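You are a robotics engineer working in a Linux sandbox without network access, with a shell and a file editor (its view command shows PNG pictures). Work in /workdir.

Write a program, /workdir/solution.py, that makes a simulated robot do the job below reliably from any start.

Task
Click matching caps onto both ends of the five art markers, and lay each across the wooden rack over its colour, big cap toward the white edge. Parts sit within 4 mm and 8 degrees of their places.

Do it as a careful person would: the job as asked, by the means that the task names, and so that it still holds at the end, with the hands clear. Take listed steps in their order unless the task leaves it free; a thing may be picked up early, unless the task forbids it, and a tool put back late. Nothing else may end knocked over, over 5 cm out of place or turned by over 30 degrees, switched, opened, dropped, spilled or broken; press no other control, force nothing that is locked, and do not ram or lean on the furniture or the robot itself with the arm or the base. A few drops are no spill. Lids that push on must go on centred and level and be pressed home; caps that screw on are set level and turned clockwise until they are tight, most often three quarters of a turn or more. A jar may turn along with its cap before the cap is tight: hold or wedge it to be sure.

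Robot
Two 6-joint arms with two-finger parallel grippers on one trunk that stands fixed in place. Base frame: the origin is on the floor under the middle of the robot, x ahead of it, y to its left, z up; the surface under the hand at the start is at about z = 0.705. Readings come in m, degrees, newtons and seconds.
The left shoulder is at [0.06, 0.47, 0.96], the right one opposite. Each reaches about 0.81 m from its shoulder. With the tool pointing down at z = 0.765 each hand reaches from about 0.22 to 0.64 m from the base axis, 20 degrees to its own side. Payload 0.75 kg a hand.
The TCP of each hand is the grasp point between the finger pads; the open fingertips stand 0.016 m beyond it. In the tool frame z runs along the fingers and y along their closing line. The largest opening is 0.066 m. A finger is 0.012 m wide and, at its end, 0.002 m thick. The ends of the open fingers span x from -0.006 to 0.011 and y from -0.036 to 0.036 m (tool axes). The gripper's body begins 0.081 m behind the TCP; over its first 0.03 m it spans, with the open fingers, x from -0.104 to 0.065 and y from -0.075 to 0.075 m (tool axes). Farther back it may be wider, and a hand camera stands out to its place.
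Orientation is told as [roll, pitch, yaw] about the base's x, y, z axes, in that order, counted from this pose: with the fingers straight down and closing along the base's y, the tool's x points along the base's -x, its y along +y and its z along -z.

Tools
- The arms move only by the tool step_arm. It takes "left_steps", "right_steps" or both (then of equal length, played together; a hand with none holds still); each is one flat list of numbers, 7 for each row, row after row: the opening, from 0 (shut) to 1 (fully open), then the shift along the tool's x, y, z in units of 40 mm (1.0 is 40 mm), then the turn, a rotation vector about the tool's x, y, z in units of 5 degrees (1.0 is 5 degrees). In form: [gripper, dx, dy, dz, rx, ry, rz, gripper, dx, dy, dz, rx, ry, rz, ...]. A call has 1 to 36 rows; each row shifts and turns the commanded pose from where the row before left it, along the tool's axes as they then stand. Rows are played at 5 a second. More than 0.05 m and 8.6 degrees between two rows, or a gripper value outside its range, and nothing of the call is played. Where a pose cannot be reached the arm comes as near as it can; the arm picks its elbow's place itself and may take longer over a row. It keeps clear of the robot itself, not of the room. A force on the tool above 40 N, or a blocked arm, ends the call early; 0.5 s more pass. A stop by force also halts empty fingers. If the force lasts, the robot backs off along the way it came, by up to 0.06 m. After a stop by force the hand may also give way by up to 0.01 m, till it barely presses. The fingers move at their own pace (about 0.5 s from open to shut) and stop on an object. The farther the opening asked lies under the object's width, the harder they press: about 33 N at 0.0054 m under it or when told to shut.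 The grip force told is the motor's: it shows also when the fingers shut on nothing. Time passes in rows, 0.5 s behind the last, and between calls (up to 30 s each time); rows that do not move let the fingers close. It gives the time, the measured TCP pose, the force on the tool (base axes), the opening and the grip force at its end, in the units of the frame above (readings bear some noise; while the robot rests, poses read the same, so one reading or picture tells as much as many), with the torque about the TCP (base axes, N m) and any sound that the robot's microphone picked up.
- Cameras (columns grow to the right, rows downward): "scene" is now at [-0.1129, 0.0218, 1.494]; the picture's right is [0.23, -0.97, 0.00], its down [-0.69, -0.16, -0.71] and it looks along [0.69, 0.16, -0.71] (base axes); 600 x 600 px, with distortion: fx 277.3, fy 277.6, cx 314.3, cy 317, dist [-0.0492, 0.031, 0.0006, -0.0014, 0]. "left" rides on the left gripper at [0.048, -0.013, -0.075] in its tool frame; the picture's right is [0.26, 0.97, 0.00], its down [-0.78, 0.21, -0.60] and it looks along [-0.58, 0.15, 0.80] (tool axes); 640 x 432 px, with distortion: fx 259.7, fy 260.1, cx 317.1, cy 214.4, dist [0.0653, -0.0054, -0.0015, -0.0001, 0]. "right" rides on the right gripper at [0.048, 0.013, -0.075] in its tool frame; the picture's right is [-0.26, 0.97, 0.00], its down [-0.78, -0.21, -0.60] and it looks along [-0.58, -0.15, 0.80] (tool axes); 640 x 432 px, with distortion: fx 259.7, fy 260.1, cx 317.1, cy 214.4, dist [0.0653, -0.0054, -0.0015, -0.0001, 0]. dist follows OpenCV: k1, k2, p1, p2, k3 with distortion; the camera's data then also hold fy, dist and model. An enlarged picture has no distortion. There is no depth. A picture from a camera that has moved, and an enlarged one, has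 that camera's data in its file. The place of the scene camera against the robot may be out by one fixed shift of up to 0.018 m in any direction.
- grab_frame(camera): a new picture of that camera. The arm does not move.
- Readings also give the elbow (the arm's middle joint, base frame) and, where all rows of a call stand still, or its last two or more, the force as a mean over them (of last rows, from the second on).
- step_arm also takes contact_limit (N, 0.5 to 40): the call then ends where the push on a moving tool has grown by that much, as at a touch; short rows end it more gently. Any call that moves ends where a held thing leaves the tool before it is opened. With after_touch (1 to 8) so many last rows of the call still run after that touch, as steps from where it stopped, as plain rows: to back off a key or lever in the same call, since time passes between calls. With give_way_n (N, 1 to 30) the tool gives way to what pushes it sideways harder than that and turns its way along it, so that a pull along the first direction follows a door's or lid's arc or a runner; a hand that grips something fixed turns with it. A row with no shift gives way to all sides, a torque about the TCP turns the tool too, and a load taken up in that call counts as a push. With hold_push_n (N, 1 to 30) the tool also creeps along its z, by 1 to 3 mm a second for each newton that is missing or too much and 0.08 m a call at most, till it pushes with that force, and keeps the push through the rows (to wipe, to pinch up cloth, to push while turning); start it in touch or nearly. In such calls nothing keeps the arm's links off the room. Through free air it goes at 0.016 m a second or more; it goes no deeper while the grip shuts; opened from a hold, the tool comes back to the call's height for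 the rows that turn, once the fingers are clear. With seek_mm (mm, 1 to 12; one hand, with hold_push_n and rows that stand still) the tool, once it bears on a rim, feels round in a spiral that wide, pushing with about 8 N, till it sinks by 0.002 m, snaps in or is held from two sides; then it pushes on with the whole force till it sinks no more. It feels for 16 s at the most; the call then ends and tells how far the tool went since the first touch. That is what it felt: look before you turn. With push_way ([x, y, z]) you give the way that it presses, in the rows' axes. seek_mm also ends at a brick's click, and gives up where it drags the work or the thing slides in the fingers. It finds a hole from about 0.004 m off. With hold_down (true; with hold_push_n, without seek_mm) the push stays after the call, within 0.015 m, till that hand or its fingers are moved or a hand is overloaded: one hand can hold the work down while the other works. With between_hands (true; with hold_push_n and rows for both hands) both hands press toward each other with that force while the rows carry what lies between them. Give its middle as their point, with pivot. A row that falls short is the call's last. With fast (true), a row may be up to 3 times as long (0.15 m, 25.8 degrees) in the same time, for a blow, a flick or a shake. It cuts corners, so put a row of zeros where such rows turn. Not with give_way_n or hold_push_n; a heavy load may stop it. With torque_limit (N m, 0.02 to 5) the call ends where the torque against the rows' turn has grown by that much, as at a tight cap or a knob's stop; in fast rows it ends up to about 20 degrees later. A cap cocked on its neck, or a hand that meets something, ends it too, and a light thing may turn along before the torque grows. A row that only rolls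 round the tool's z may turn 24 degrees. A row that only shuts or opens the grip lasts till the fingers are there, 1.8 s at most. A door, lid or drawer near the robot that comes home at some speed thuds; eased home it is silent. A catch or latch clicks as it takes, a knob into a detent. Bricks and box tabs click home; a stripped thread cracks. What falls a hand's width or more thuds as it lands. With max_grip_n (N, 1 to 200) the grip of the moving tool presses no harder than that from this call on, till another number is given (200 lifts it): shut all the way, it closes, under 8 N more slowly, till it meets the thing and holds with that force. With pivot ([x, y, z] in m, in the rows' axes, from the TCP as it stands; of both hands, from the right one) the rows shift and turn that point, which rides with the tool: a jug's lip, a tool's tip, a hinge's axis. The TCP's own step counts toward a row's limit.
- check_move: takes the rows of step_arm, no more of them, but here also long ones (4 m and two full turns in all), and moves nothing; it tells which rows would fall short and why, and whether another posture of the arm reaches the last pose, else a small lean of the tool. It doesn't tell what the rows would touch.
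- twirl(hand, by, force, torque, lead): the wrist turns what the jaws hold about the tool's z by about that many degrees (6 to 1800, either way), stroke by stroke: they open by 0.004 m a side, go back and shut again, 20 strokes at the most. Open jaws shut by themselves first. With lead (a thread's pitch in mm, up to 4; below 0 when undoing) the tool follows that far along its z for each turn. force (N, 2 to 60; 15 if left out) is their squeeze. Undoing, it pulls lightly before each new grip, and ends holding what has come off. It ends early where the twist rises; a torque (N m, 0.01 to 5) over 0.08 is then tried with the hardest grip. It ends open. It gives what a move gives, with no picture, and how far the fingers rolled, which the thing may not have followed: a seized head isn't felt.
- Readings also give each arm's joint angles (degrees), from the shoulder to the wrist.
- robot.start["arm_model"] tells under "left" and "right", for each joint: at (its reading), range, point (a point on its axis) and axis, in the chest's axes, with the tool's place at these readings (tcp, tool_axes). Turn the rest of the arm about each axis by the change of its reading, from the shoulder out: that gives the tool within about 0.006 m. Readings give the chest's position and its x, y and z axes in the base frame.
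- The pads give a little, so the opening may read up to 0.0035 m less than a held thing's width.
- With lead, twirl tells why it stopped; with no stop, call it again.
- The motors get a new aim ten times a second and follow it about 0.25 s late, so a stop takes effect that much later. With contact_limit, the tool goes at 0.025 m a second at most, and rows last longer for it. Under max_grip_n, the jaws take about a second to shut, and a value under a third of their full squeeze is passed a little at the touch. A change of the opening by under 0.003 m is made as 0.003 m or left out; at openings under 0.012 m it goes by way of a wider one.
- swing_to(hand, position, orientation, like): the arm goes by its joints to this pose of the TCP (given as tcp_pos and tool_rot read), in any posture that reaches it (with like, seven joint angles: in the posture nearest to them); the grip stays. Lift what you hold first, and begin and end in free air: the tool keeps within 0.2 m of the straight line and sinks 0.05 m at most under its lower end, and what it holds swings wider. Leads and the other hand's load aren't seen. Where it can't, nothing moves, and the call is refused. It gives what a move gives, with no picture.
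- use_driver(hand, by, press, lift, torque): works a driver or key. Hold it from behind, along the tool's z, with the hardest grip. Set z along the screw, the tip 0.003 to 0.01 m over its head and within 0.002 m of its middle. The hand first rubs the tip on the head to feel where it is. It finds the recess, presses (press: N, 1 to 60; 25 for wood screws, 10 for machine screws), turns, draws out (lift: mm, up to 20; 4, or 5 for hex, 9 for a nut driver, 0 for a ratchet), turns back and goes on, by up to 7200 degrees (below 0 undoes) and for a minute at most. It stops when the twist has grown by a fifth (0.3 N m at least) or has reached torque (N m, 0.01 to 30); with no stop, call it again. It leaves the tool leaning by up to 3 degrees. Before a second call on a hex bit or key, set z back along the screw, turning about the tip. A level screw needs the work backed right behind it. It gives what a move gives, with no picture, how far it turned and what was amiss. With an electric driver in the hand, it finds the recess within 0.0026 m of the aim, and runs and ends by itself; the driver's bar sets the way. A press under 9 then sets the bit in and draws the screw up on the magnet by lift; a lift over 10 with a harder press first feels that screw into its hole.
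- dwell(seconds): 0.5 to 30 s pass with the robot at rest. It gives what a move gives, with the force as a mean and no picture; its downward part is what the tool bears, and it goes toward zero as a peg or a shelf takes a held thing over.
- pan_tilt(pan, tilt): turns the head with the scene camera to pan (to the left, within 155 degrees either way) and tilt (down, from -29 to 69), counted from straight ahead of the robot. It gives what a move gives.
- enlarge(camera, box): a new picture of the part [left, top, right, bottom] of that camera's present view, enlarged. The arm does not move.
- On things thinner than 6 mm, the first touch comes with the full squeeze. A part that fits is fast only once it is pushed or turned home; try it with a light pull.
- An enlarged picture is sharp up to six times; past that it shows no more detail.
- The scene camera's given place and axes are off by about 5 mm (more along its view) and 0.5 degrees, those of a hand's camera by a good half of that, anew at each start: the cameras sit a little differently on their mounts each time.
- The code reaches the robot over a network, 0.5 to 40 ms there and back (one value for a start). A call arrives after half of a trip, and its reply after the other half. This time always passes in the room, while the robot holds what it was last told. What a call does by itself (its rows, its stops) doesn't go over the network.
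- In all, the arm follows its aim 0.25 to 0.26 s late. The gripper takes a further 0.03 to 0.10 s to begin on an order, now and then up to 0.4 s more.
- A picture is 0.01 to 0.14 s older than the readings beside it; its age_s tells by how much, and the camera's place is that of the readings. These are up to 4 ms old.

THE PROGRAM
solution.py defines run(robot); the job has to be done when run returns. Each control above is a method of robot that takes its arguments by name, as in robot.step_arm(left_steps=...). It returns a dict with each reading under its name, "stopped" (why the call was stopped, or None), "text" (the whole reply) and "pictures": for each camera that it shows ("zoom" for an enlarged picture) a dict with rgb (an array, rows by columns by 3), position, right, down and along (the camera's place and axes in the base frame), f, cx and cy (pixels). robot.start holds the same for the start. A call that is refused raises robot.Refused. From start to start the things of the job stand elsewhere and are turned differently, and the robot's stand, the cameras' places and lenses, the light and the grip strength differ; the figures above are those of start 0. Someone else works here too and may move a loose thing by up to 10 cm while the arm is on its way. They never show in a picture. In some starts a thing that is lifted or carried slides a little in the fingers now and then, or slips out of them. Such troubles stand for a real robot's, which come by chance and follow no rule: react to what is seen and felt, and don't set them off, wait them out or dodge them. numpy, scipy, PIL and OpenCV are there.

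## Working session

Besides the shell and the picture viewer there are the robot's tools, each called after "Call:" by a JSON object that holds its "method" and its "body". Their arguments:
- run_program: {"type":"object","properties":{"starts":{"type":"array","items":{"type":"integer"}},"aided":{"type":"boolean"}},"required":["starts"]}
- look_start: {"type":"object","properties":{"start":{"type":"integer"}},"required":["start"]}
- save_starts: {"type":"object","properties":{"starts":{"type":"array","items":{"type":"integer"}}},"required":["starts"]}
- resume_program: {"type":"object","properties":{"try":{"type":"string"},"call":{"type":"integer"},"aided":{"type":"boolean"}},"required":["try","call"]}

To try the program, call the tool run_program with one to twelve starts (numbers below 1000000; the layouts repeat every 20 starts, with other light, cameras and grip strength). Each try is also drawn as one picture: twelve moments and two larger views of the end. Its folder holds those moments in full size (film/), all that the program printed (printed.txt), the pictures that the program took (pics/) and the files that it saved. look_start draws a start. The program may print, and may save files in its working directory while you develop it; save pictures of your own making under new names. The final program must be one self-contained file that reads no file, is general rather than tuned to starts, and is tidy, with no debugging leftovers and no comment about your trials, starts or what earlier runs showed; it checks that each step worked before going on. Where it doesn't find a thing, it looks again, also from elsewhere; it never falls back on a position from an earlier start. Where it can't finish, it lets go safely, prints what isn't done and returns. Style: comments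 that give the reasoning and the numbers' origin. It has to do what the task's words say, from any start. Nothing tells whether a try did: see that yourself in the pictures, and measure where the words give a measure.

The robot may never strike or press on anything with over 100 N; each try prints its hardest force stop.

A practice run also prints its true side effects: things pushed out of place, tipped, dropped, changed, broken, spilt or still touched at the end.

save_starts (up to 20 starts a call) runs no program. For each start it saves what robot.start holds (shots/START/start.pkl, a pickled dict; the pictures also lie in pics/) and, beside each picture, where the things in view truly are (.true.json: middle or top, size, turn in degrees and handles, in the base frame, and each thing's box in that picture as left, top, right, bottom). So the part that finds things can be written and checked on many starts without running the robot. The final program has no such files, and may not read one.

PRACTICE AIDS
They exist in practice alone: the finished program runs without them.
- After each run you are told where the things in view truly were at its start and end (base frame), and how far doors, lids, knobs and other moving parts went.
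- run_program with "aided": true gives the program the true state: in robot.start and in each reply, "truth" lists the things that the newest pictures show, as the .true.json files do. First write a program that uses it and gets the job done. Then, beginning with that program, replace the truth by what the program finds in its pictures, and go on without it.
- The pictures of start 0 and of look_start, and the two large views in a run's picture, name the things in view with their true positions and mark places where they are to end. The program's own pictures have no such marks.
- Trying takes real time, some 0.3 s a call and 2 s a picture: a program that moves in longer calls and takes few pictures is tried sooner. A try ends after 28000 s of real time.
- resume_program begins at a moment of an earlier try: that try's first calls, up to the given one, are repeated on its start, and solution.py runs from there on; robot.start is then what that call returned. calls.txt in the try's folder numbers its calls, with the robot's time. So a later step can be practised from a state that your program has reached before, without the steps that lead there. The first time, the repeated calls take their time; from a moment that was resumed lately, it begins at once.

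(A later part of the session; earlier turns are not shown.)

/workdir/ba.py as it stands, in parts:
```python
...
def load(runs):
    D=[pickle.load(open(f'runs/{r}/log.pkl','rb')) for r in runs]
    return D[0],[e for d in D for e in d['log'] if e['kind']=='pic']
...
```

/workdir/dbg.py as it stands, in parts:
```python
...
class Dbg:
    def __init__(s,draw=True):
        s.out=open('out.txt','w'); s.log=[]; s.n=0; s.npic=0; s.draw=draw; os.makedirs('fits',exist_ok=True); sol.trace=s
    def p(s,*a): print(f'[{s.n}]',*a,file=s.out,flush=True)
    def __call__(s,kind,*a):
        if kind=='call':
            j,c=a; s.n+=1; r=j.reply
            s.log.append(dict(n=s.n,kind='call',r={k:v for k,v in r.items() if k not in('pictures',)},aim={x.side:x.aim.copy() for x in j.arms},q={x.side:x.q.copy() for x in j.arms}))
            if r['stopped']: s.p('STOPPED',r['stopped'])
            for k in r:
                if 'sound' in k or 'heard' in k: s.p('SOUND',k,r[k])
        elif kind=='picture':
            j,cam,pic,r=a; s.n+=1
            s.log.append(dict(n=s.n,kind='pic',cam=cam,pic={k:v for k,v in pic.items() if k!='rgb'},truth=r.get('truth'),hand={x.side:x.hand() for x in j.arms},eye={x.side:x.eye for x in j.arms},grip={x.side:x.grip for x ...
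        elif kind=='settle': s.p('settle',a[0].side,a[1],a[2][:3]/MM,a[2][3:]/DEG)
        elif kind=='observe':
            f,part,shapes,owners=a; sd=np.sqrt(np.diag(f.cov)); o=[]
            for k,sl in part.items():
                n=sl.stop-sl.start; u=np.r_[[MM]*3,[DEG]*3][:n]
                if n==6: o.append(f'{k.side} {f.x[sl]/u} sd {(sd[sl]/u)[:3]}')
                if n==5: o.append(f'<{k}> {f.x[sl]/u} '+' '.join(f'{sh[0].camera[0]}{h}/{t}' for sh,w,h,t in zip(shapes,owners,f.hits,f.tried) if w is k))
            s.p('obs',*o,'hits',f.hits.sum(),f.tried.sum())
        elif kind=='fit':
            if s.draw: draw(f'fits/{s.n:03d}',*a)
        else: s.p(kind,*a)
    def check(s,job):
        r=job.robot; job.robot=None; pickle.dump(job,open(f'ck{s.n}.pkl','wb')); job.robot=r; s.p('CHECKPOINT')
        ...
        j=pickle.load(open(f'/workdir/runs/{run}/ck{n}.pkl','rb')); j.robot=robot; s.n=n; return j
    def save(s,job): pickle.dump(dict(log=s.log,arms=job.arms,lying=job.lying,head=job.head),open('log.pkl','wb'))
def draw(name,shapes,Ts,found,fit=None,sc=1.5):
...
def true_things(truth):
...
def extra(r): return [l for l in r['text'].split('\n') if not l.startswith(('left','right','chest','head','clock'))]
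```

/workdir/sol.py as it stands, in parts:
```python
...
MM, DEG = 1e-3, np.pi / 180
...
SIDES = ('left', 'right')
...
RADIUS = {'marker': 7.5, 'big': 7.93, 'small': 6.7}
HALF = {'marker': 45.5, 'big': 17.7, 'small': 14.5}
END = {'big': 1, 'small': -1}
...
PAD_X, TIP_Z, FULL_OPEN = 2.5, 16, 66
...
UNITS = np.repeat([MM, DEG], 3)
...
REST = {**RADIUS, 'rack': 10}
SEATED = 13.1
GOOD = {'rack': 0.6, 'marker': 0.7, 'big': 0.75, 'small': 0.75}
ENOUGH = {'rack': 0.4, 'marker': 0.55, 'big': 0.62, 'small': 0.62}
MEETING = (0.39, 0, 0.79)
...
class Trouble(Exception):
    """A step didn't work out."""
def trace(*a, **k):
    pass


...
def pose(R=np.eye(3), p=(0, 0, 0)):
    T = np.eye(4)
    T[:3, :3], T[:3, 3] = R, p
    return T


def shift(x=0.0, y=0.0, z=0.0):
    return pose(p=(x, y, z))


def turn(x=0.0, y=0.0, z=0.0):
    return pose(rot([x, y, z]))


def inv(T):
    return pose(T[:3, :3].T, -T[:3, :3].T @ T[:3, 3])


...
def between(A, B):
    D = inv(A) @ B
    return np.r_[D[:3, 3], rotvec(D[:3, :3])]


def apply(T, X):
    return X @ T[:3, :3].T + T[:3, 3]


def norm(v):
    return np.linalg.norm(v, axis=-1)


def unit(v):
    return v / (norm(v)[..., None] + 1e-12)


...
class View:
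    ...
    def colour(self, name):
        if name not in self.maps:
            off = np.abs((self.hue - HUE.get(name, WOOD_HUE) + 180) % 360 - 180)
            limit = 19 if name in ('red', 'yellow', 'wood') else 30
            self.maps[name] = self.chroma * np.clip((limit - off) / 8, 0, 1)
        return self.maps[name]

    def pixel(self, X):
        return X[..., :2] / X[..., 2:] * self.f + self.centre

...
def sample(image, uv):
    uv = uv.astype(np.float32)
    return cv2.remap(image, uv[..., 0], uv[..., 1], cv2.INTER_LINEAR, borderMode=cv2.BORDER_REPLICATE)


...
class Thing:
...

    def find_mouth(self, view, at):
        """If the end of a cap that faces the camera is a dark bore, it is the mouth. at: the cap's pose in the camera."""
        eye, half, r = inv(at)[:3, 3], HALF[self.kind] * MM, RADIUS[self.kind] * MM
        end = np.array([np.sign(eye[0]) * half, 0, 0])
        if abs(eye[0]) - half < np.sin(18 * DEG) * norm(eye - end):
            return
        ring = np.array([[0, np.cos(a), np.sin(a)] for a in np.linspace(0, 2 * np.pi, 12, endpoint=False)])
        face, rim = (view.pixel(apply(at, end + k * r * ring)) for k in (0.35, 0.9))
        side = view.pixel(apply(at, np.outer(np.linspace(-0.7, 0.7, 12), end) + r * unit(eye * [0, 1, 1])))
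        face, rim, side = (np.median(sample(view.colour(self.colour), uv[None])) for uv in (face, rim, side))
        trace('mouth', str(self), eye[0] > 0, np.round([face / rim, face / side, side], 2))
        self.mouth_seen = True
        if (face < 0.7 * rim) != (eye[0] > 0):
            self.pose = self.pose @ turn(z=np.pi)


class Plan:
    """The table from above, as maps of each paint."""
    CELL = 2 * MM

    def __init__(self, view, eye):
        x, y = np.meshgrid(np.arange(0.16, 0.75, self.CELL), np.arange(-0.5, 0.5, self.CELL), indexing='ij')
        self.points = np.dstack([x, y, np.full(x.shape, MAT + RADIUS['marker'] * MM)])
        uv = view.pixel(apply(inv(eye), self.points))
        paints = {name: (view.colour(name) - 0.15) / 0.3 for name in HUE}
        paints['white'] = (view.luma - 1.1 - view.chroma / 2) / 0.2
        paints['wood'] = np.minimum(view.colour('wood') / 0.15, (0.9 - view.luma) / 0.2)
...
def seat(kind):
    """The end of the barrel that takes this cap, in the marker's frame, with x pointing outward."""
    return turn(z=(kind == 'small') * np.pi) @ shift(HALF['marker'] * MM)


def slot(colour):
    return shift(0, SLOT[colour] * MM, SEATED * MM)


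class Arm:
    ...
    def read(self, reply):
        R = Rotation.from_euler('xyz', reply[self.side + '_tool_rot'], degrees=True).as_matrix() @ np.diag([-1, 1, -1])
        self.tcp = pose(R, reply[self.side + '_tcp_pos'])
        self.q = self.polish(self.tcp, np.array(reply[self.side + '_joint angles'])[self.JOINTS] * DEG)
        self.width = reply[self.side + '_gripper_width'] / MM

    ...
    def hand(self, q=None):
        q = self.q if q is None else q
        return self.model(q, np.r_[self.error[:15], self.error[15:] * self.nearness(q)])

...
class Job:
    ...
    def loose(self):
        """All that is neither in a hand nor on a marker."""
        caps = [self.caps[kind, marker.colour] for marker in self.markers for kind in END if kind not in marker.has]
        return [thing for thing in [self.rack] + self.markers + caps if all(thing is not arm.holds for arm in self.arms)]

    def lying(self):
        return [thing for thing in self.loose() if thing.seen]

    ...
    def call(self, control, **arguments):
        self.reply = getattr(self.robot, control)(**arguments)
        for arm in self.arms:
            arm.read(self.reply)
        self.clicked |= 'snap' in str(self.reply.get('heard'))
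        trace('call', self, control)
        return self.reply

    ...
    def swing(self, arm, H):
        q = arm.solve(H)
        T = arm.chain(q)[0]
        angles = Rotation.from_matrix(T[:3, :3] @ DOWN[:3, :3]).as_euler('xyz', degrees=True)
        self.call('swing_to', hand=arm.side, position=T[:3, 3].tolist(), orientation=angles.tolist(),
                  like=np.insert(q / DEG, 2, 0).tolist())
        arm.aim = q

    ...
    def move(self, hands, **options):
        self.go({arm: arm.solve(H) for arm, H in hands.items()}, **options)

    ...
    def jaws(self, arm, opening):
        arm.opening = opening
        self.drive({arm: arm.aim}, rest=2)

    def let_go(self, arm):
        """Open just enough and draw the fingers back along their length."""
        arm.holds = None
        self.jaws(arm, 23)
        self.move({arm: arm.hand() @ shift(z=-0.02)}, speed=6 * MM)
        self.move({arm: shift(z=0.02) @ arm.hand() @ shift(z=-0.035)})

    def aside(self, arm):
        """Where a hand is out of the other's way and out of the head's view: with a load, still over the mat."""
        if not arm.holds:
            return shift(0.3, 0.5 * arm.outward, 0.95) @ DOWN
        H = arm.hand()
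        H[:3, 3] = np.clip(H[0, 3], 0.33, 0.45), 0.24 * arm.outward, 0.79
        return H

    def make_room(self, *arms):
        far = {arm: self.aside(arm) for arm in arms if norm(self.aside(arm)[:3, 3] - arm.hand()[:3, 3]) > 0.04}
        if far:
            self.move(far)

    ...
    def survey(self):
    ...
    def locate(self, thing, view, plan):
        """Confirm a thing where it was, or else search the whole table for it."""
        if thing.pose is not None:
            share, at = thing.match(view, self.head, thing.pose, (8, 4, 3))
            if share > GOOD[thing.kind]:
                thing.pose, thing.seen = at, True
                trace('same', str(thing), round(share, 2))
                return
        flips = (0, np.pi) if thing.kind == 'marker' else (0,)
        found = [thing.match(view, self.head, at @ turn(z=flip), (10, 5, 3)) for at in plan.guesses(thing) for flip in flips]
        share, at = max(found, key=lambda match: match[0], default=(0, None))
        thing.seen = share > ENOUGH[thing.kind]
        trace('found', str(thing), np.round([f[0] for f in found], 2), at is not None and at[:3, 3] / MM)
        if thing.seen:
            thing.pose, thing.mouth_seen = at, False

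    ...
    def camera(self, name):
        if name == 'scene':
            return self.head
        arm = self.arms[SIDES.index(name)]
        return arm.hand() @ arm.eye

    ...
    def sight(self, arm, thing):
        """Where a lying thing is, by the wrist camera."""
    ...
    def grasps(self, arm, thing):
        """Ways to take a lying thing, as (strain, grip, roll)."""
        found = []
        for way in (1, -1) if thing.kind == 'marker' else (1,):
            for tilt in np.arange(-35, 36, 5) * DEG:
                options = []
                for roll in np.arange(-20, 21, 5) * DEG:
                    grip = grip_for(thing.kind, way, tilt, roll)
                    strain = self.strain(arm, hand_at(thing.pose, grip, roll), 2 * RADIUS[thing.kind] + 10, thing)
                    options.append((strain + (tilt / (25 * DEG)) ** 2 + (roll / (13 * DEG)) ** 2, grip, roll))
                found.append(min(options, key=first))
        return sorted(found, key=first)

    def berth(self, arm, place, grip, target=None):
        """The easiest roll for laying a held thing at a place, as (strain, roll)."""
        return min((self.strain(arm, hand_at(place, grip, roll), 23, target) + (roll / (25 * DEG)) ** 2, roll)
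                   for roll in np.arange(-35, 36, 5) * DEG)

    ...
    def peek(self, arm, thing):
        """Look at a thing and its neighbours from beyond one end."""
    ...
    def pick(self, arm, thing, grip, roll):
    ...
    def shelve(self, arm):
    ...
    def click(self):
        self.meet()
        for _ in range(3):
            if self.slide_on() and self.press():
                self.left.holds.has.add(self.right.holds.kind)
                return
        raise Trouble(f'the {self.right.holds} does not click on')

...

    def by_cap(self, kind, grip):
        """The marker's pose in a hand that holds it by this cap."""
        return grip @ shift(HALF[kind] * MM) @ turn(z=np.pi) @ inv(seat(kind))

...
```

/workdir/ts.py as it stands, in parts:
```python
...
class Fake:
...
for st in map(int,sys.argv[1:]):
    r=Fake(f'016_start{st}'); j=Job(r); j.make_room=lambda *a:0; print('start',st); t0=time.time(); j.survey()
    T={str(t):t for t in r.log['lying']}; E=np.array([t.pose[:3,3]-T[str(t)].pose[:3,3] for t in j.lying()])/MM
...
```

```bash
cd /workdir && cat > tm.py <<'EOF'
import sys,glob,time
from dbg import *
import sol
sys.argv=sys.argv[:1]+[]
from ts import Fake
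sol.trace=lambda *a:0
crops=[]; data=[]
def fm(self,view,at):
    eye,half,r=inv(at)[:3,3],HALF[self.kind]*MM,RADIUS[self.kind]*MM
    end=np.array([np.sign(eye[0])*half,0,0]); ang=np.arcsin((abs(eye[0])-half)/norm(eye-end))/DEG
    is_open=(self.pose[1,0]*np.sign(eye[0])>0)==(self.kind=='big')
    up=unit(eye*[0,1,1]); side=np.cross([1,0,0],up); g=np.linspace(-1.5,1.5,61)
    P=end+r*(g[None,:,None]*side+g[::-1,None,None]*up); uv=view.pixel(apply(at,P))
    top=view.pixel(apply(at,np.outer(np.linspace(-0.7,0.7,12),end)+r*up))
    data.append(dict(open=is_open,ang=ang,dist=norm(eye),rgb=sample(view.raw,uv),c=sample(view.colour(self.colour),uv),l=sample(view.luma,uv),top=np.median(sample(view.colour(self.colour),top[None])),name=str(self)))
Thing.find_mouth=fm
for st in range(10):
    r=Fake(f'016_start{st}'); j=Job(r); j.make_room=lambda *a:0; j.survey(); print(st,len(j.lying()))
    for e in r.log['log']:
        if e['kind']=='call': last=e['r']
        elif e['cam']!='scene':
            for a in j.arms: a.read(last)
            try: j.sight(j.arms[SIDES.index(e['cam'])],j.rack)
            except Trouble: pass
pickle.dump(data,open('mouth.pkl','wb'))
EOF
python3 tm.py | tr '\n' ' '; python3 - <<'EOF'
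import pickle,numpy as np,cv2
D=pickle.load(open('/workdir/mouth.pkl','rb')); rows=[]
for o in (True,False):
    d=[x for x in D if x['open']==o and x['dist']<.22 and x['ang']>18]; d=d[::max(1,len(d)//24)][:24]
    ims=[cv2.resize(x['rgb'][...,::-1],(122,122)) for x in d]
    for im,x in zip(ims,d): cv2.putText(im,str(int(x['ang'])),(2,12),0,.4,(255,255,255))
    ims+=[ims[0]*0]*(24-len(ims))
    rows+=[np.hstack(ims[:12]),np.hstack(ims[12:])]
cv2.imwrite('/workdir/m.png',np.vstack(rows))
EOF
```

```text
0 16 1 16 2 16 3 16 4 16 5 16 6 16 7 16 8 16 9 16 
```

View /workdir/m.png

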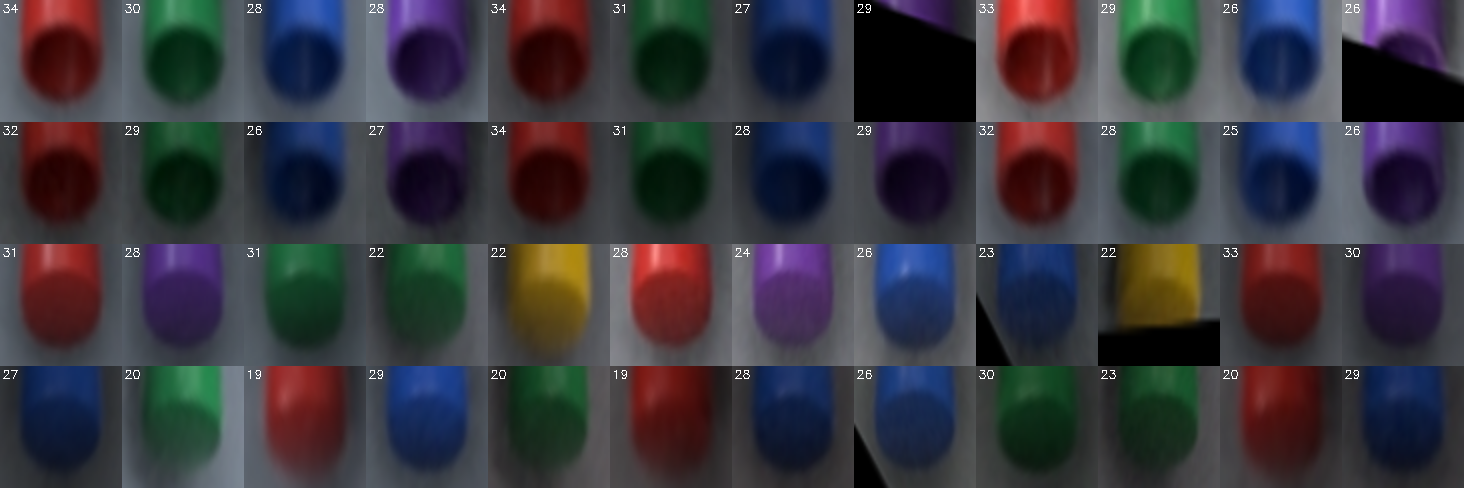

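```bash
cd /workdir && python3 - <<'EOF'
import pickle,numpy as np,cv2
np.set_printoptions(precision=2,suppress=True,linewidth=200)
D=pickle.load(open('/workdir/mouth.pkl','rb'))
g=np.linspace(-1.5,1.5,61); X,Y=np.meshgrid(g,g[::-1])
up=(abs(X)<.5)&(Y>.0)&(Y<.4); low=(abs(X)<.5)&(Y<-.35)&(Y>-.7); top=(abs(X)<.6)&(Y>1.25); rim=(abs(np.hypot(X,Y)-.88)<.05)&(abs(Y)<.5); mid=np.hypot(X,Y)<.5
for amin,dmax in((18,.22),(24,.22),(24,.35)):
  print(amin,dmax)
  for o in (True,False):
    F=[]
    for x in D:
        if x['open']!=o or x['ang']<amin or x['dist']>dmax or np.percentile(x['c'][mid],5)<.12 or np.percentile(x['l'][rim],5)<.05: continue
        l=x['l']; m=lambda k:np.median(l[k]); mn=x['rgb'].min(2).astype(float); mx=x['rgb'].max(2).astype(float)
        F.append([m(up)/m(top),m(up)/m(low),m(up)/m(rim),m(up)**2/m(top)/m(rim),np.median(mn[up])/np.median(mn[top]),np.median(mx[up])/np.median(mx[top])])
    F=np.array(F); print(o,len(F),'min',F.min(0),'max',F.max(0),'med',np.median(F,0))
EOF
```

```text
18 0.22
True 36 min [0.19 0.65 0.45 0.09 0.06 0.26] max [0.37 0.89 0.73 0.26 0.28 0.41] med [0.25 0.73 0.57 0.14 0.12 0.32]
False 73 min [0.43 0.91 0.86 0.41 0.35 0.49] max [0.71 2.12 1.31 0.85 1.1  0.7 ] med [0.55 1.17 0.97 0.52 0.48 0.56]
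24 0.22
True 36 min [0.19 0.65 0.45 0.09 0.06 0.26] max [0.37 0.89 0.73 0.26 0.28 0.41] med [0.25 0.73 0.57 0.14 0.12 0.32]
False 50 min [0.43 1.07 0.86 0.41 0.35 0.49] max [0.63 1.37 1.07 0.67 0.68 0.64] med [0.52 1.21 0.97 0.5  0.47 0.55]
24 0.35
True 46 min [0.19 0.65 0.45 0.09 0.   0.26] max [0.39 0.89 0.8  0.31 0.28 0.43] med [0.27 0.77 0.59 0.16 0.1  0.33]
False 93 min [0.39 1.04 0.72 0.29 0.32 0.39] max [0.66 1.56 1.07 0.69 0.7  0.66] med [0.5  1.23 0.96 0.47 0.46 0.53]
```

```bash
cd /workdir && python3 - <<'EOF'
s=open('sol.py').read()
a=s.index("    def find_mouth("); b=s.index("\n\nclass Plan:")
s=s[:a]+'''    def find_mouth(self, view, at):
        """Tell by the end that faces the camera which way round a cap lies. at: the cap's pose in the camera."""
        eye, half, r = inv(at)[:3, 3], HALF[self.kind] * MM, RADIUS[self.kind] * MM
        end, up = np.array([np.sign(eye[0]) * half, 0, 0]), unit(eye * [0, 1, 1])
        if abs(eye[0]) - half < np.sin(22 * DEG) * norm(eye - end) or norm(eye) > 0.25:
            return

        def face(across, heights):
            points = [end + r * (a * np.cross([1, 0, 0], up) + h * up) for a in across for h in heights]
            return view.pixel(apply(at, np.array(points)))[None]
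        row = np.linspace(-0.45, 0.45, 5)
        parts = face(row, (0.05, 0.2, 0.35)), face(row, (-0.4, -0.55, -0.7)), face((-0.85, 0.85), np.linspace(-0.3, 0.3, 5))
        if min(sample(view.colour(self.colour), uv).min() for uv in parts) < 0.06:
            return
        upper, lower, rim = (np.median(sample(view.luma, uv)) for uv in parts)
        depth = upper ** 2 / (lower * rim)
        trace('mouth', str(self), eye[0] > 0, round(depth, 2))
        self.mouth_seen = not 0.65 < depth < 0.85
        if self.mouth_seen and (depth < 0.75) != (eye[0] > 0):
            self.pose = self.pose @ turn(z=np.pi)
'''+s[b:]
open('sol.py','w').write(s)
EOF
python3 ts.py 0 1 2 3 4 5 6 7 8 9 | grep -o -E "(big|small) [a-z]+ cap (True|False) [0-9.]+|mouths.*" | awk '/mouths/{print v; print; v=""; next}{v=v" "$5}'
cat > tp.py <<'EOF'
import sys,json,time
from dbg import *
import sol
class Rb: pass
def job(st):
    r=Rb(); r.start=pickle.load(open(f'shots/{st}/start.pkl','rb')); j=Job(r)
    th=json.load(open(f'shots/{st}/pics/000_scene.true.json'))['things']
    T={str(t):t for t in true_things(th)}; yaw0={str(t):t.pose[:3,:3] for t in true_things(json.load(open('shots/0/pics/000_scene.true.json'))['things'])}
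    for t in j.loose():
        if str(t) in T:
            t.pose,t.seen=T[str(t)].pose,True
            if t.kind!='rack': t.pose[:3,:3]=yaw0[str(t)]
    return j
if __name__=='__main__':
  for st in map(int,sys.argv[1:]):
    j=job(st); L,R=j.arms; o=[]; t0=time.time()
    caps=[round(j.grasps(R,c)[0][0],1) for c in j.caps.values() if c.seen]
    todo=[m for m in j.markers if m.seen]
    up=lambda m:norm((j.rack.pose@slot(m.colour))[:3,3]-L.points[1])
    for m in sorted(todo,key=up,reverse=True):
        place=j.rack.pose@slot(m.colour); m.has={'big','small'}
        g=j.grasps(L,m); opts=[(s+j.berth(L,place,grip,m)[0],s,grip,j.berth(L,place,grip,m)[1]) for s,grip,roll in g]; b=min(opts,key=first)
        rr=[]
        for k in END:
            c=j.caps[k,m.colour]
            if not c.seen: continue
            gs=j.grasps(R,c); rr.append(min(s-gs[0][0]+j.berth(R,place,j.by_cap(k,grip),m)[0] for s,grip,roll in gs if s<99)); 
        o.append(f'{m.colour[0]} L{b[0]:.1f}(t{np.arcsin(b[2][2,0])/DEG:.0f} r{b[3]/DEG:.0f}) R{g[0][0]+min(rr):.1f}')
        m.pose=place
        for k in END: j.caps[k,m.colour].seen=False
    print(st,'capmax',max(caps),'|',' | '.join(o),flush=True)
EOF
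(python3 tp.py 0 1 2 3 4 5 6 7 8 9 > a.txt &  python3 tp.py 10 11 12 13 14 15 16 17 18 19 > b.txt; wait); cat a.txt b.txt
```

```text
 1.14 0.91 1.14 1.2 1.79 1.09 1.29 1.08 0.45 0.54 0.39 0.58 0.39
mouths y [1, 1, 1, 1, 1, -1, -1, -1, -1, -1]
 1.15 0.87 1.2 1.18 1.2 1.04 1.24 1.06 0.41 0.55 0.32 0.5
mouths y [1, 1, 1, 1, 1, -1, -1, -1, -1, -1]
 1.09 1.08 1.09 1.05 1.18 1.03 0.48 0.67 0.5 0.59
mouths y [1, 1, 1, 1, 1, -1, 1, -1, -1, -1]
 1.08 0.96 1.11 2.63 1.16 1.25 1.12 0.4 0.54 0.35 0.46 0.32
mouths y [1, 1, 1, 1, 1, -1, -1, -1, -1, -1]
 1.18 1.14 0.88 1.13 1.22 1.17 1.34 1.16 0.38 0.49 0.32 0.54 0.33
mouths y [1, 1, 1, 1, 1, -1, -1, -1, -1, -1]
 1.22 1.11 1.16 1.15 1.38 1.15 0.37 0.5 0.35 0.45 0.34
mouths y [1, 1, 1, 1, 1, -1, -1, -1, -1, -1]
 1.12 1.09 1.32 1.2 1.29 1.42 1.23 0.42 0.5 0.36 0.45 0.4
mouths y [1, 1, 1, 1, 1, -1, -1, -1, -1, -1]
 1.15 1.1 1.16 1.17 1.12 1.3 1.13 0.45 0.57 0.32 0.46
mouths y [1, 1, 1, 1, 1, -1, -1, -1, -1, -1]
 1.18 1.04 1.11 1.16 1.28 1.19 1.44 1.25 0.38 0.53 0.31 0.42 0.37
mouths y [1, 1, 1, 1, 1, -1, -1, -1, -1, -1]
 1.24 1.13 1.14 1.19 1.25 1.12 0.35 0.51 0.38 0.54
mouths y [1, 1, 1, 1, 1, -1, -1, -1, -1, -1]
0 capmax 1.0 | p L0.2(t5 r-10) R0.3 | b L0.1(t-0 r-5) R0.7 | g L0.0(t-0 r0) R1.7 | y L0.0(t-0 r0) R5.1 | r L0.0(t-0 r0) R11.8
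1 capmax 1.1 | p L7.2(t25 r-30) R0.4 | b L3.2(t20 r-20) R1.2 | g L1.7(t20 r-15) R1.7 | y L0.8(t15 r-10) R5.0 | r L0.3(t10 r-10) R7.8
2 capmax 2.4 | p L0.4(t10 r-10) Rinf | b L0.2(t10 r-5) Rinf | g L0.1(t5 r0) Rinf | y L0.0(t-0 r0) Rinf | r L0.0(t-0 r0) Rinf
3 capmax 3.2 | p L0.0(t-0 r0) R0.2 | b L0.0(t-0 r0) R0.7 | g L0.0(t-0 r0) R1.3 | y L0.0(t-0 r0) R6.2 | r L0.0(t-0 r0) R7.0
4 capmax 1.9 | p L4.0(t-25 r-20) R1.3 | b L2.3(t-15 r-20) R0.8 | g L0.9(t-15 r-10) R0.3 | y L0.3(t-10 r-10) R0.4 | r L0.1(t-5 r-5) R0.0
5 capmax 2.4 | r L3.2(t30 r15) Rinf | y L1.9(t25 r15) Rinf | g L1.1(t20 r10) Rinf | b L0.6(t15 r10) R3.5 | p L0.3(t10 r10) R1.5
6 capmax 0.2 | p L2.8(t-25 r-15) R3.1 | b L1.5(t-20 r-15) R1.7 | g L0.8(t-15 r-10) R0.9 | y L0.4(t-10 r-10) R0.4 | r L0.2(t-10 r-5) R0.1
7 capmax 1.5 | r L0.0(t-0 r0) R0.0 | y L0.0(t-0 r0) R0.0 | g L0.0(t-0 r0) R0.0 | b L0.0(t-0 r0) R0.5 | p L0.0(t-0 r0) R1.3
8 capmax 0.2 | p L1.7(t30 r0) R0.4 | b L1.7(t30 r-5) R1.7 | g L1.6(t25 r-5) R6.1 | r L1.5(t25 r0) Rinf | y L1.5(t25 r0) Rinf
9 capmax 0.0 | p L4.9(t-20 r-25) R3.7 | b L2.2(t-20 r-15) R2.5 | g L0.8(t-10 r-15) R1.7 | y L0.2(t-5 r-10) R1.1 | r L0.0(t0 r-5) R0.8
10 capmax 0.7 | p L0.9(t10 r-15) R0.0 | b L0.7(t15 r-5) R0.5 | g L0.1(t5 r-5) R0.0 | y L0.0(t-0 r0) R0.2 | r L0.0(t-0 r0) R0.5
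11 capmax 0.0 | r L3.2(t-35 r5) R0.0 | y L2.9(t-35 r0) R0.2 | g L2.7(t-35 r5) R0.6 | b L3.7(t-30 r0) R2.7 | p L2.5(t-35 r0) R10.2
12 capmax 0.0 | r L4.0(t5 r25) R1.3 | y L1.5(t5 r15) R1.2 | g L0.3(t5 r10) R1.5 | b L0.0(t-0 r5) R1.5 | p L0.0(t-0 r0) R1.5Traceback (most recent call last):
  File "/workdir/tp.py", line 27, in <module>
    gs=j.grasps(R,c); rr.append(min(s-gs[0][0]+j.berth(R,place,j.by_cap(k,grip),m)[0] for s,grip,roll in gs if s<99));
                                ~~~^^^^^^^^^^^^^^^^^^^^^^^^^^^^^^^^^^^^^^^^^^^^^^^^^^^^^^^^^^^^^^^^^^^^^^^^^^^^^^^^^
ValueError: min() iterable argument is empty
```

```bash
cd /workdir && sed -i 's/for s,grip,roll in gs if s<99)); /for s,grip,roll in gs if s<99) if gs[0][0]<99 else 99); /' tp.py && (python3 tp.py 13 14 15 16 > a.txt &  python3 tp.py 17 18 19 > b.txt; wait); cat a.txt b.txt; python3 - <<'EOF'
import sys; sys.path.insert(0,'/workdir')
from tp import *
for st in range(10,20):
    j=job(st); print(st,j.rack.pose[:2,3],round(np.arctan2(j.rack.pose[1,0],j.rack.pose[0,0])/DEG),'big',[(c.pose[:2,3]*1000).round().astype(int).tolist() for c in j.caps.values() if c.seen and c.kind=='big' and c.colour in('green','purple')],'marker',j.markers[3].pose[:2,3])
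EOF
```

```text
13 capmax inf | r L5.4(t-15 r30) R0.4 | y L2.9(t-15 r20) R1.2 | g L1.0(t-10 r15) R99.0 | b L1.3(t5 r15) R3.1 | p L0.0(t0 r5) R2.1
14 capmax 0.2 | p L1.6(t25 r-10) R0.3 | b L1.0(t20 r-10) R0.9 | g L0.6(t15 r-10) R3.6 | y L0.4(t10 r-10) R10.9 | r L0.2(t10 r-5) Rinf
15 capmax inf | p L0.3(t10 r-10) R0.2 | b L1.0(t10 r0) R1.8 | g L0.0(t-0 r-5) R1.8 | y L0.0(t-0 r0) R10.8 | r L0.0(t-0 r0) R15.2
16 capmax 0.0 | r L0.6(t-15 r10) R0.0 | y L0.4(t-10 r10) R0.0 | g L0.2(t-10 r5) R0.0 | b L0.1(t-5 r5) R0.0 | p L0.0(t-5 r0) R0.0
17 capmax 0.3 | p Linf(t-0 r-35) R0.0 | b Linf(t10 r-35) R1.1 | g Linf(t-0 r-35) R0.4 | y Linf(t-0 r-35) R1.2 | r Linf(t5 r-35) R4.1
18 capmax 2.1 | p L0.1(t-5 r-5) R5.3 | b L0.0(t0 r0) R4.4 | g L0.0(t-0 r0) R2.6 | y L0.0(t-0 r0) R4.2 | r L0.0(t-0 r0) R1.1
19 capmax 0.0 | p L1.5(t-20 r-15) R1.0 | b L0.7(t-15 r-10) R0.5 | g L0.3(t-10 r-10) R0.2 | y L0.1(t-5 r-5) R0.1 | r L0.0(t0 r-5) R0.0
10 [0.4  0.01] 0 big [[572, -188], [515, -198]] marker [0.58 0.2 ]
11 [ 0.5  -0.04] 136 big [[472, -188], [415, -198]] marker [0.47 0.2 ]
12 [0.5  0.07] -125 big [[473, -138], [415, -148]] marker [0.47 0.25]
13 [0.53 0.06] -152 big [[622, -88], [565, -98]] marker [0.63 0.3 ]
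14 [0.51 0.04] -14 big [[527, -150], [470, -160]] marker [0.53 0.24]
15 [0.45 0.08] -1 big [[622, -88], [565, -98]] marker [0.63 0.3 ]
16 [ 0.33 -0.05] 146 big [[473, -238], [415, -248]] marker [0.48 0.15]
17 [ 0.56 -0.09] -21 big [[576, -232], [519, -243]] marker [0.58 0.15]
18 [0.46 0.13] 86 big [[522, -46], [464, -56]] marker [0.53 0.34]
19 [0.46 0.02] 90 big [[473, -167], [415, -177]] marker [0.48 0.22]
```

```bash
cd /workdir && python3 - <<'EOF'
s=open('sol.py').read()
a=s.index("    def by_cap(")
s=s[:a]+'''    def fetch(self, arm, thing, later=lambda grip: 0):
        """Pick a thing up with the grasp that is easiest now and later."""
        for _ in range(4):
            try:
                if not thing.seen:
                    break
                if not arm.knows_fingers or (thing.kind in END and not thing.mouth_seen):
                    self.peek(arm, thing)
                strain, grip, roll = min(((now + later(grip), grip, roll) for now, grip, roll in self.grasps(arm, thing)), key=first)
                trace('plan', str(thing), round(strain, 1), 'tilt', round(np.arcsin(grip[2, 0]) / DEG), 'way', round(grip[0, 0]), 'roll', round(roll / DEG))
                if strain == np.inf:
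                    break
                return self.pick(arm, thing, grip, roll)
            except Trouble as trouble:
                print(f'{trouble}: looking again')
                self.withdraw(arm)
                self.survey()
        raise Trouble(f'the {thing} could not be picked up')

    def withdraw(self, arm):
        """Leave whatever a hand was doing, upward."""
        if arm.holds and arm.width < 8:
            arm.holds = None
        if not arm.holds:
            self.jaws(arm, max(arm.width + 8, 23) if arm.width < 50 else FULL_OPEN)
        if arm.hand()[2, 3] < 0.78:
            self.move({arm: shift(z=0.79 - arm.hand()[2, 3]) @ arm.hand()})

    def finish(self, marker):
        left, right = self.arms
        place = self.rack.pose @ slot(marker.colour)
        caps = [self.caps[kind, marker.colour] for kind in END if kind not in marker.has]
        for cap in caps:
            if not cap.mouth_seen:
                self.peek(right, cap)

        def by_barrel(grip):
            return self.berth(left, place, grip, marker)[0]

        def by_cap(cap, grip):
            return HANDOVER + self.berth(right, place, marker_in(cap.kind, grip), marker)[0]
        ease = {cap: min(now + by_cap(cap, grip) for now, grip, _ in self.grasps(right, cap)) for cap in caps}
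        caps.sort(key=ease.get, reverse=True)
        self.make_room(right)
        self.fetch(left, marker, lambda grip: min(by_barrel(grip), ease[caps[-1]]))
        for cap in caps:
            self.make_room(left)
            stay = by_barrel(left.grip) if cap is caps[-1] else 0
            self.fetch(right, cap, lambda grip: min(stay, by_cap(cap, grip)) if stay > HANDOVER else 0)
            self.click()
            if stay > by_cap(cap, right.grip):
                right.holds, right.grip = marker, marker_in(cap.kind, right.grip)
                self.let_go(left)
            else:
                self.let_go(right)
        self.shelve(left if left.holds else right)

    def work(self):
        for arm in self.arms:
            self.swing(arm, self.aside(arm))
        self.call('pan_tilt', pan=0, tilt=53)
        for _ in range(5):
            self.survey()
            trace('checkpoint', self)
            self.step()
        self.survey()

    def step(self):
        todo = [marker for marker in self.markers if marker.colour not in self.rack.has]
        self.finish(max(todo, key=lambda marker: norm((self.rack.pose @ slot(marker.colour))[:3, 3] - self.left.points[1])))
'''
s=s.replace("def slot(colour):","""def marker_in(kind, grip):
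    \"\"\"The marker's pose in a hand that holds it by this cap.\"\"\"
    return grip @ shift(HALF[kind] * MM) @ turn(z=np.pi) @ inv(seat(kind))


def slot(colour):""")
s=s.replace("SEATED = 13.1\n","SEATED = 13.1\nHANDOVER = 2.5\n")
s=s.replace("np.arange(-20, 21, 5) * DEG","np.arange(-25, 26, 5) * DEG")
s=s.replace("""            thing.pose, thing.seen = at, True
                trace('same', str(thing), round(share, 2))""","""            thing.pose, thing.seen = at, True
                trace('same', self, thing, round(share, 2))""")
open('sol.py','w').write(s)
d=open('dbg.py').read()
d=d.replace("""        elif kind=='fit':""","""        elif kind=='checkpoint': s.check(a[0])
        elif kind=='same':
            j,t,sh=a
            if t.kind=='rack' or t.colour in j.rack.has: s.p('same',t,sh,(between(j.rack.pose@slot(t.colour),t.pose)/UNITS) if t.colour else np.r_[t.pose[:3,3]/MM,t.pose[2,:2]/DEG])
        elif kind=='fit':""")
d=d.replace("""if n==6: o.append""","""if isinstance(k,Arm): o.append""").replace("sd {(sd[sl]/u)[:3]}","")
d=d.replace("if s.draw: draw(f'fits/{s.n:03d}',*a)","if s.draw and len(a[0])>1 and len(a[3].x)!=6: draw(f'fits/{s.n:03d}',*a)")
d=d.replace("if r['stopped']: s.p('STOPPED',r['stopped'])","if r['stopped']: s.p('STOPPED',r['stopped'],extra(r))")
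d=d.replace("if 'sound' in k or 'heard' in k: s.p('SOUND',k,r[k])","if k=='heard': s.p('SOUND',r[k])")
d=d.replace("sol.trace=s","sol.trace=s; sol.print=lambda *a:(s.p('PRINT',*a),print(*a))")
d=d.replace("lying=job.lying,","lying=job.lying(),")
d=d.replace("if k not in('pictures',)","if k not in('pictures','truth')")
open('dbg.py','w').write(d)
EOF
cat > solution.py <<'EOF'
import sys; sys.path.insert(0,'/workdir')
from dbg import *
def run(robot):
    d=Dbg(); j=Job(robot)
    try: j.work()
    finally: d.save(j)
EOF
```

```text
(no output)
```

Call:
{"method": "run_program", "body": {"starts": [0], "aided": true}}

```text
start 0: the program ran to its end; ended at 856 s after 616 calls; force stops 0; side effects: none; picture: runs/017_start0/film.png
truly, at the start (base frame, m): wooden marker rack middle [0.455, 0.094, 0.726], turned 7.0 degrees; red art marker middle [0.472, 0.295, 0.721], turned 92.0 degrees; yellow art marker middle [0.381, 0.29, 0.721], turned 101.0 degrees; green art marker middle [0.32, 0.275, 0.721], turned 93.0 degrees; blue art marker middle [0.529, 0.28, 0.721], turned 99.0 degrees; purple art marker middle [0.427, 0.27, 0.721], turned 97.0 degrees; big red art marker cap middle [0.42, -0.083, 0.722], turned 101.0 degrees; small red art marker cap middle [0.36, -0.191, 0.721], turned 105.0 degrees; big yellow art marker cap middle [0.314, -0.088, 0.722], turned 90.0 degrees; small yellow art marker cap middle [0.518, -0.195, 0.721], turned 82.0 degrees; big green art marker cap middle [0.523, -0.088, 0.722], turned 105.0 degrees; small green art marker cap middle [0.417, -0.2, 0.721], turned 86.0 degrees; big blue art marker cap middle [0.372, -0.102, 0.722], turned 111.0 degrees; small blue art marker cap middle [0.463, -0.185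, 0.721], turned 100.0 degrees; big purple art marker cap middle [0.465, -0.098, 0.722], turned 86.0 degrees; small purple art marker cap middle [0.316, -0.197, 0.721], turned 90.0 degrees
truly, at the end (base frame, m): wooden marker rack middle [0.455, 0.093, 0.726], turned 7.0 degrees; red art marker middle [0.455, 0.158, 0.738], turned -83.0 degrees; yellow art marker middle [0.459, 0.126, 0.738], turned 129.0 degrees; green art marker middle [0.464, 0.094, 0.738], turned -84.0 degrees; blue art marker middle [0.466, 0.062, 0.738], turned -83.0 degrees; purple art marker middle [0.47, 0.031, 0.738], turned -83.0 degrees; big red art marker cap middle [0.503, 0.163, 0.738], turned 97.0 degrees; small red art marker cap middle [0.381, 0.149, 0.738], turned -83.0 degrees; big yellow art marker cap middle [0.507, 0.132, 0.738], turned 97.0 degrees; small yellow art marker cap middle [0.384, 0.117, 0.738], turned -83.0 degrees; big green art marker cap middle [0.512, 0.1, 0.738], turned 97.0 degrees; small green art marker cap middle [0.39, 0.086, 0.738], turned -83.0 degrees; big blue art marker cap middle [0.514, 0.068, 0.738], turned 97.0 degrees; small blue art marker cap middle [0.392, 0.054, 0.738], turned -83.0 degrees; big purple art marker cap middle [0.517, 0.036, 0.738], turned 97.0 degrees; small purple art marker cap middle [0.395, 0.022, 0.738], turned -83.0 degrees
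```

View /workdir/runs/017_start0/film.png

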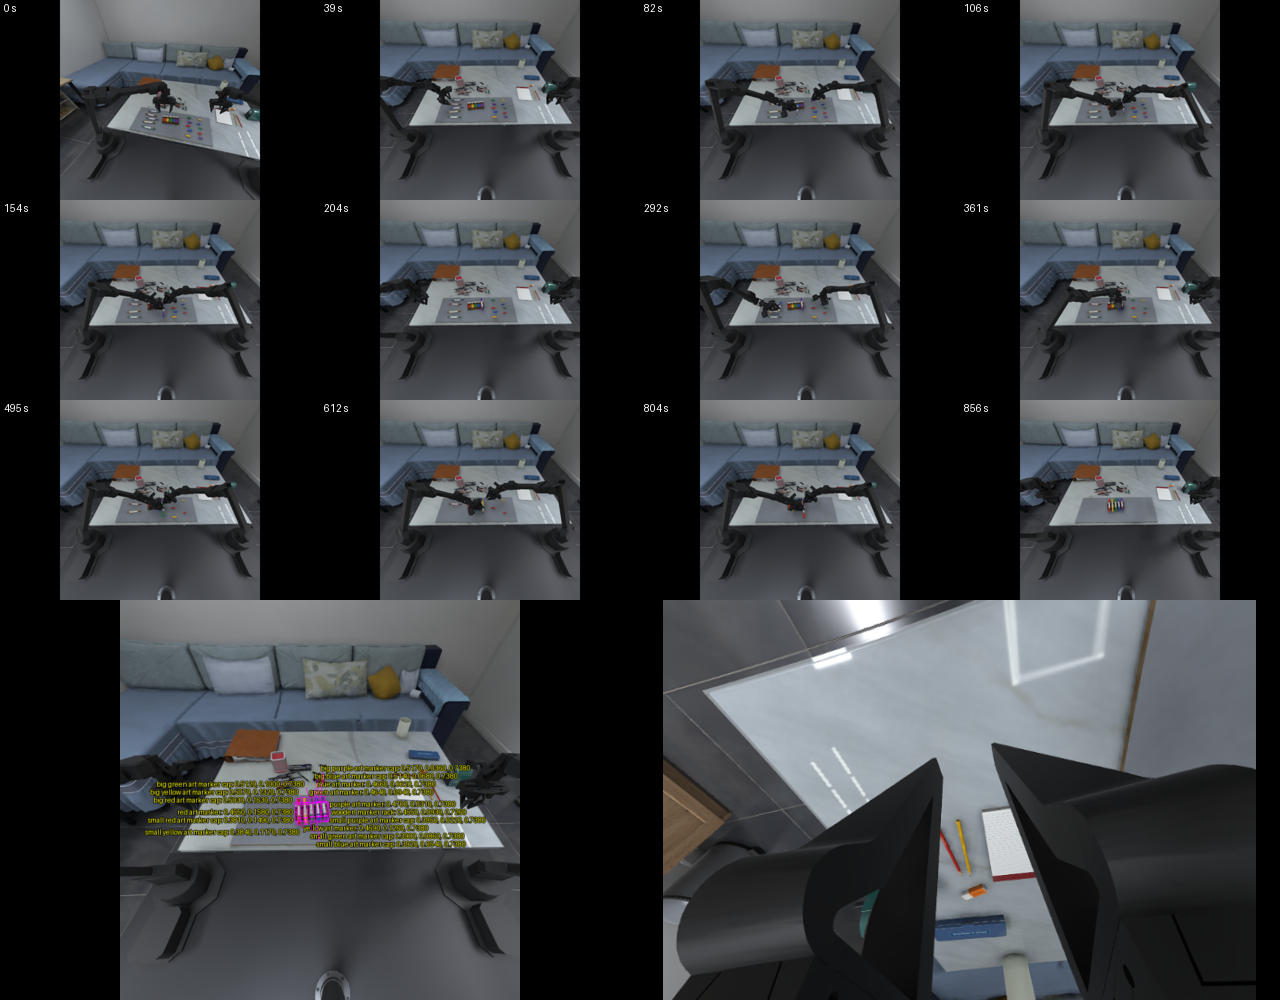

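```bash
cd /workdir && cat runs/017_start0/printed.txt; grep -v -E "\] (advance|obs|press|found|mouth|same)" runs/017_start0/out.txt | cut -c1-150 | head -130
```

```text
[6] level [ 0.06 -0.07 -1.18] [0.13 0.29 2.96] [0.47 0.52 0.72 0.79 0.79 0.74 0.86 0.87 0.85 0.84 0.96 1.   1.   1.   0.92 1.   0.97 1.   1.   0.98]
[6] CHECKPOINT
[8] fingers right [56] [72] [-0.85  4.59 -1.12 -0.05  0.01  0.06]
[8] sight big purple cap 1.0
[11] sight small purple cap 1.0
[15] fingers left [46] [72] [-1.24 -3.4   4.93 -0.03  0.    0.04]
[15] sight purple marker 0.75
[15] plan purple marker 0.3 tilt 5 way 1 roll 0
[18] sight purple marker 0.86
[24] settle left 5 [ 0.76 -0.42 -0.45] [ 0.66  0.29 -0.04]
[28] plan big purple cap 0.0 tilt 5 way 1 roll 0
[32] sight big purple cap 0.97
[34] settle right 1 [ 0.35 -0.02 -0.05] [-0.1   0.09 -0.01]
[37] meet 0
[39] settle left 0 [-1.75 -2.59  0.07] [ 0.06 -0.09 -0.21]
[39] settle right 0 [-0.32 -0.19 -2.61] [ 0.21 -0.24 -0.24]
[44] watch [34.2   3.13  3.8 ] [0.85 0.4 ]
[51] watch [27.52 -0.47 -0.93] [-0.06 -0.33]
[59] watch [11.35 -0.51  0.1 ] [0.13 0.13]
[68] SOUND snap
[73] plan small purple cap 0.0 tilt 0 way 1 roll 0
[76] sight small purple cap 1.0
[80] settle right 3 [ 0.72 -0.47  0.3 ] [-0.2   0.18  0.03]
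[83] meet 0
[85] settle left 0 [-0.67  1.11  2.45] [-0.22  0.35 -0.11]
[85] settle right 0 [ 1.04 -1.86  0.43] [ 0.16 -0.22  0.01]
[90] watch [33.47  3.76  0.42] [-2.34  0.49]
[98] watch [20.58 -1.5  -0.53] [-0.51 -0.13]
[106] watch [ 8.6   0.22 -0.27] [-0.15  0.  ]
[117] SOUND snap
[122] shelve left 0.26733338871447054 -10.0
[125] sight rack 0.56
[127] settle left 1 [-0.04  1.83  0.38] [-0.31 -0.09  0.04]
[128] settle left 1 [-0.79  0.26 -0.62] [-0.29  0.05  0.  ]
[136] CHECKPOINT
[136] plan blue marker 0.1 tilt 5 way 1 roll 0
[139] sight blue marker 0.84
[141] settle left 1 [-0.08  0.16  0.06] [ 0.03  0.11 -0.15]
[145] plan big blue cap 0.0 tilt 0 way 1 roll 0
[149] sight big blue cap 1.0
[154] settle right 4 [ 0.61 -0.37 -0.53] [-0.05  0.12  0.01]
[157] meet 0
[159] settle left 0 [-0.85 -2.32 -1.07] [-0.05  0.05 -0.08]
[159] settle right 0 [-0.85 -0.17 -0.35] [0.13 0.22 0.06]
[164] watch [38.14  2.28  1.07] [-1.62  1.06]
[171] watch [25.61  2.22 -0.85] [-1.81  0.39]
[179] watch [12.52  0.39  0.07] [-0.17  0.16]
[187] SOUND snap
[192] plan small blue cap 0.0 tilt 0 way 1 roll 0
[195] sight small blue cap 1.0
[198] settle right 2 [ 0.04  0.56 -0.51] [-0.43  0.24  0.26]
[201] meet 0
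[203] settle left 0 [1.1  1.86 0.42] [-0.18  0.02  0.02]
[203] settle right 0 [ 2.26 -2.74  0.63] [0.12 0.16 0.08]
[208] watch [31.82  3.08 -2.13] [-1.52 -1.33]
[215] watch [19.48  0.33 -0.89] [-0.06  0.25]
[223] watch [10.26 -0.39  0.3 ] [ 1.06 -0.43]
[234] SOUND snap
[239] shelve left 0.039999999999999994 -5.0
[242] sight rack 0.47
[245] settle left 2 [ 1.03  0.76 -1.26] [-0.45  0.26 -0.19]
[253] settle left 7 [ 1.43  0.19 -1.41] [-0.24  0.18 -0.21]
[261] CHECKPOINT
[261] plan green marker 0.0 tilt 0 way 1 roll 0
[264] sight green marker 0.84
[270] settle left 5 [ 1.12 -0.07 -0.28] [-0.05  0.24 -0.22]
[274] plan big green cap 0.8 tilt 15 way 1 roll -5
[278] sight big green cap 1.0
[281] settle right 2 [ 0.73 -0.38 -0.06] [ 0.47 -0.16 -0.13]
[284] meet 0
[286] settle left 0 [-1.77 -3.4   0.1 ] [ 0.29 -0.36  0.03]
[286] settle right 0 [-0.41  2.74 -2.05] [-0.12 -0.15 -0.41]
[291] watch [37.61  0.05  0.55] [1.2 0.3]
[301] watch [25.92  2.63 -0.22] [-1.26 -0.08]
[309] watch [10.27  0.39 -0.21] [-1.06 -0.14]
[320] SOUND snap
[325] plan small green cap 0.0 tilt 0 way 1 roll 0
[328] sight small green cap 0.94
[330] settle right 1 [-0.3  -0.94 -0.36] [ 0.29 -0.09 -0.24]
[333] meet 0
[335] settle left 0 [-0.95  0.79  0.31] [-0.11  0.04 -0.16]
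[336] settle right 1 [ 1.78 -1.09  1.4 ] [-0.11  0.37  0.16]
[342] watch [32.26  2.31  0.71] [-0.57 -0.49]
[349] watch [21.15  0.53 -0.36] [-0.2   0.18]
[359] watch [ 6.48  0.11 -0.23] [-0.6  -0.06]
[366] SOUND snap
[371] shelve left 0.0 0.0
[374] sight rack 0.42
[376] settle left 1 [-0.55 -1.06  1.  ] [-0.24  0.25  0.06]
[377] settle left 1 [ 0.41 -0.47  1.07] [-0.04  0.05  0.08]
[385] CHECKPOINT
[385] plan yellow marker 0.0 tilt 0 way 1 roll 0
[388] sight yellow marker 0.87
[390] settle left 1 [-0.81  0.04  0.21] [-0.2  -0.09 -0.31]
[394] plan big yellow cap 0.0 tilt 0 way 1 roll 0
[398] sight big yellow cap 1.0
[400] settle right 1 [0.1  0.69 0.31] [0.18 0.18 0.07]
[403] meet 0
[405] settle left 0 [ 1.19 -1.06 -1.02] [0.13 0.17 0.04]
[406] settle right 1 [-0.41  0.3   0.21] [-0.    0.01  0.12]
[411] watch [39.23  0.73  1.89] [0.52 1.02]
[419] watch [26.   -0.77 -0.31] [-0.03  0.29]
[427] watch [11.74 -0.7   0.08] [ 0.66 -0.27]
[433] SOUND snap
[438] plan small yellow cap 0.0 tilt 0 way 1 roll 0
[441] sight small yellow cap 1.0
[445] settle right 3 [ 0.56 -0.09  0.22] [ 0.62 -0.33 -0.02]
[448] meet 0
[450] settle left 0 [-0.36  2.49 -0.01] [-0.13  0.17  0.12]
[450] settle right 0 [ 1.28 -0.14 -3.36] [0.12 0.16 0.12]
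[456] watch [33.55  2.78 -1.49] [ 0.81 -1.31]
[464] watch [19.83  0.71  0.16] [-0.18 -0.61]
[472] watch [10.51  0.09 -0.36] [-1.41  0.06]
[482] SOUND snap
[487] shelve left 0.0 0.0
[490] sight rack 0.39
[492] settle left 1 [0.73 1.56 1.21] [-0.   -0.11  0.28]
[494] settle left 2 [-0.32 -0.09 -0.14] [-0.08 -0.09  0.22]
[502] CHECKPOINT
[502] plan red marker 0.0 tilt 0 way 1 roll 0
[505] sight red marker 0.77
[507] settle left 1 [ 0.1   1.48 -0.09] [-0.2  -0.13 -0.03]
[511] plan big red cap 0.0 tilt 0 way 1 roll 0
[515] sight big red cap 1.0
[518] settle right 2 [ 0.25 -0.68  0.55] [-0.32  0.31  0.17]
[521] meet 0
[523] settle left 0 [ 0.26 -0.93 -0.88] [-0.16  0.27  0.04]
[523] settle right 0 [-0.86  1.2  -2.02] [-0.35 -0.06 -0.33]
[528] watch [38.63  0.79  0.79] [0.62 0.12]
[536] watch [24.34  1.46 -0.34] [-1.09 -0.37]
```

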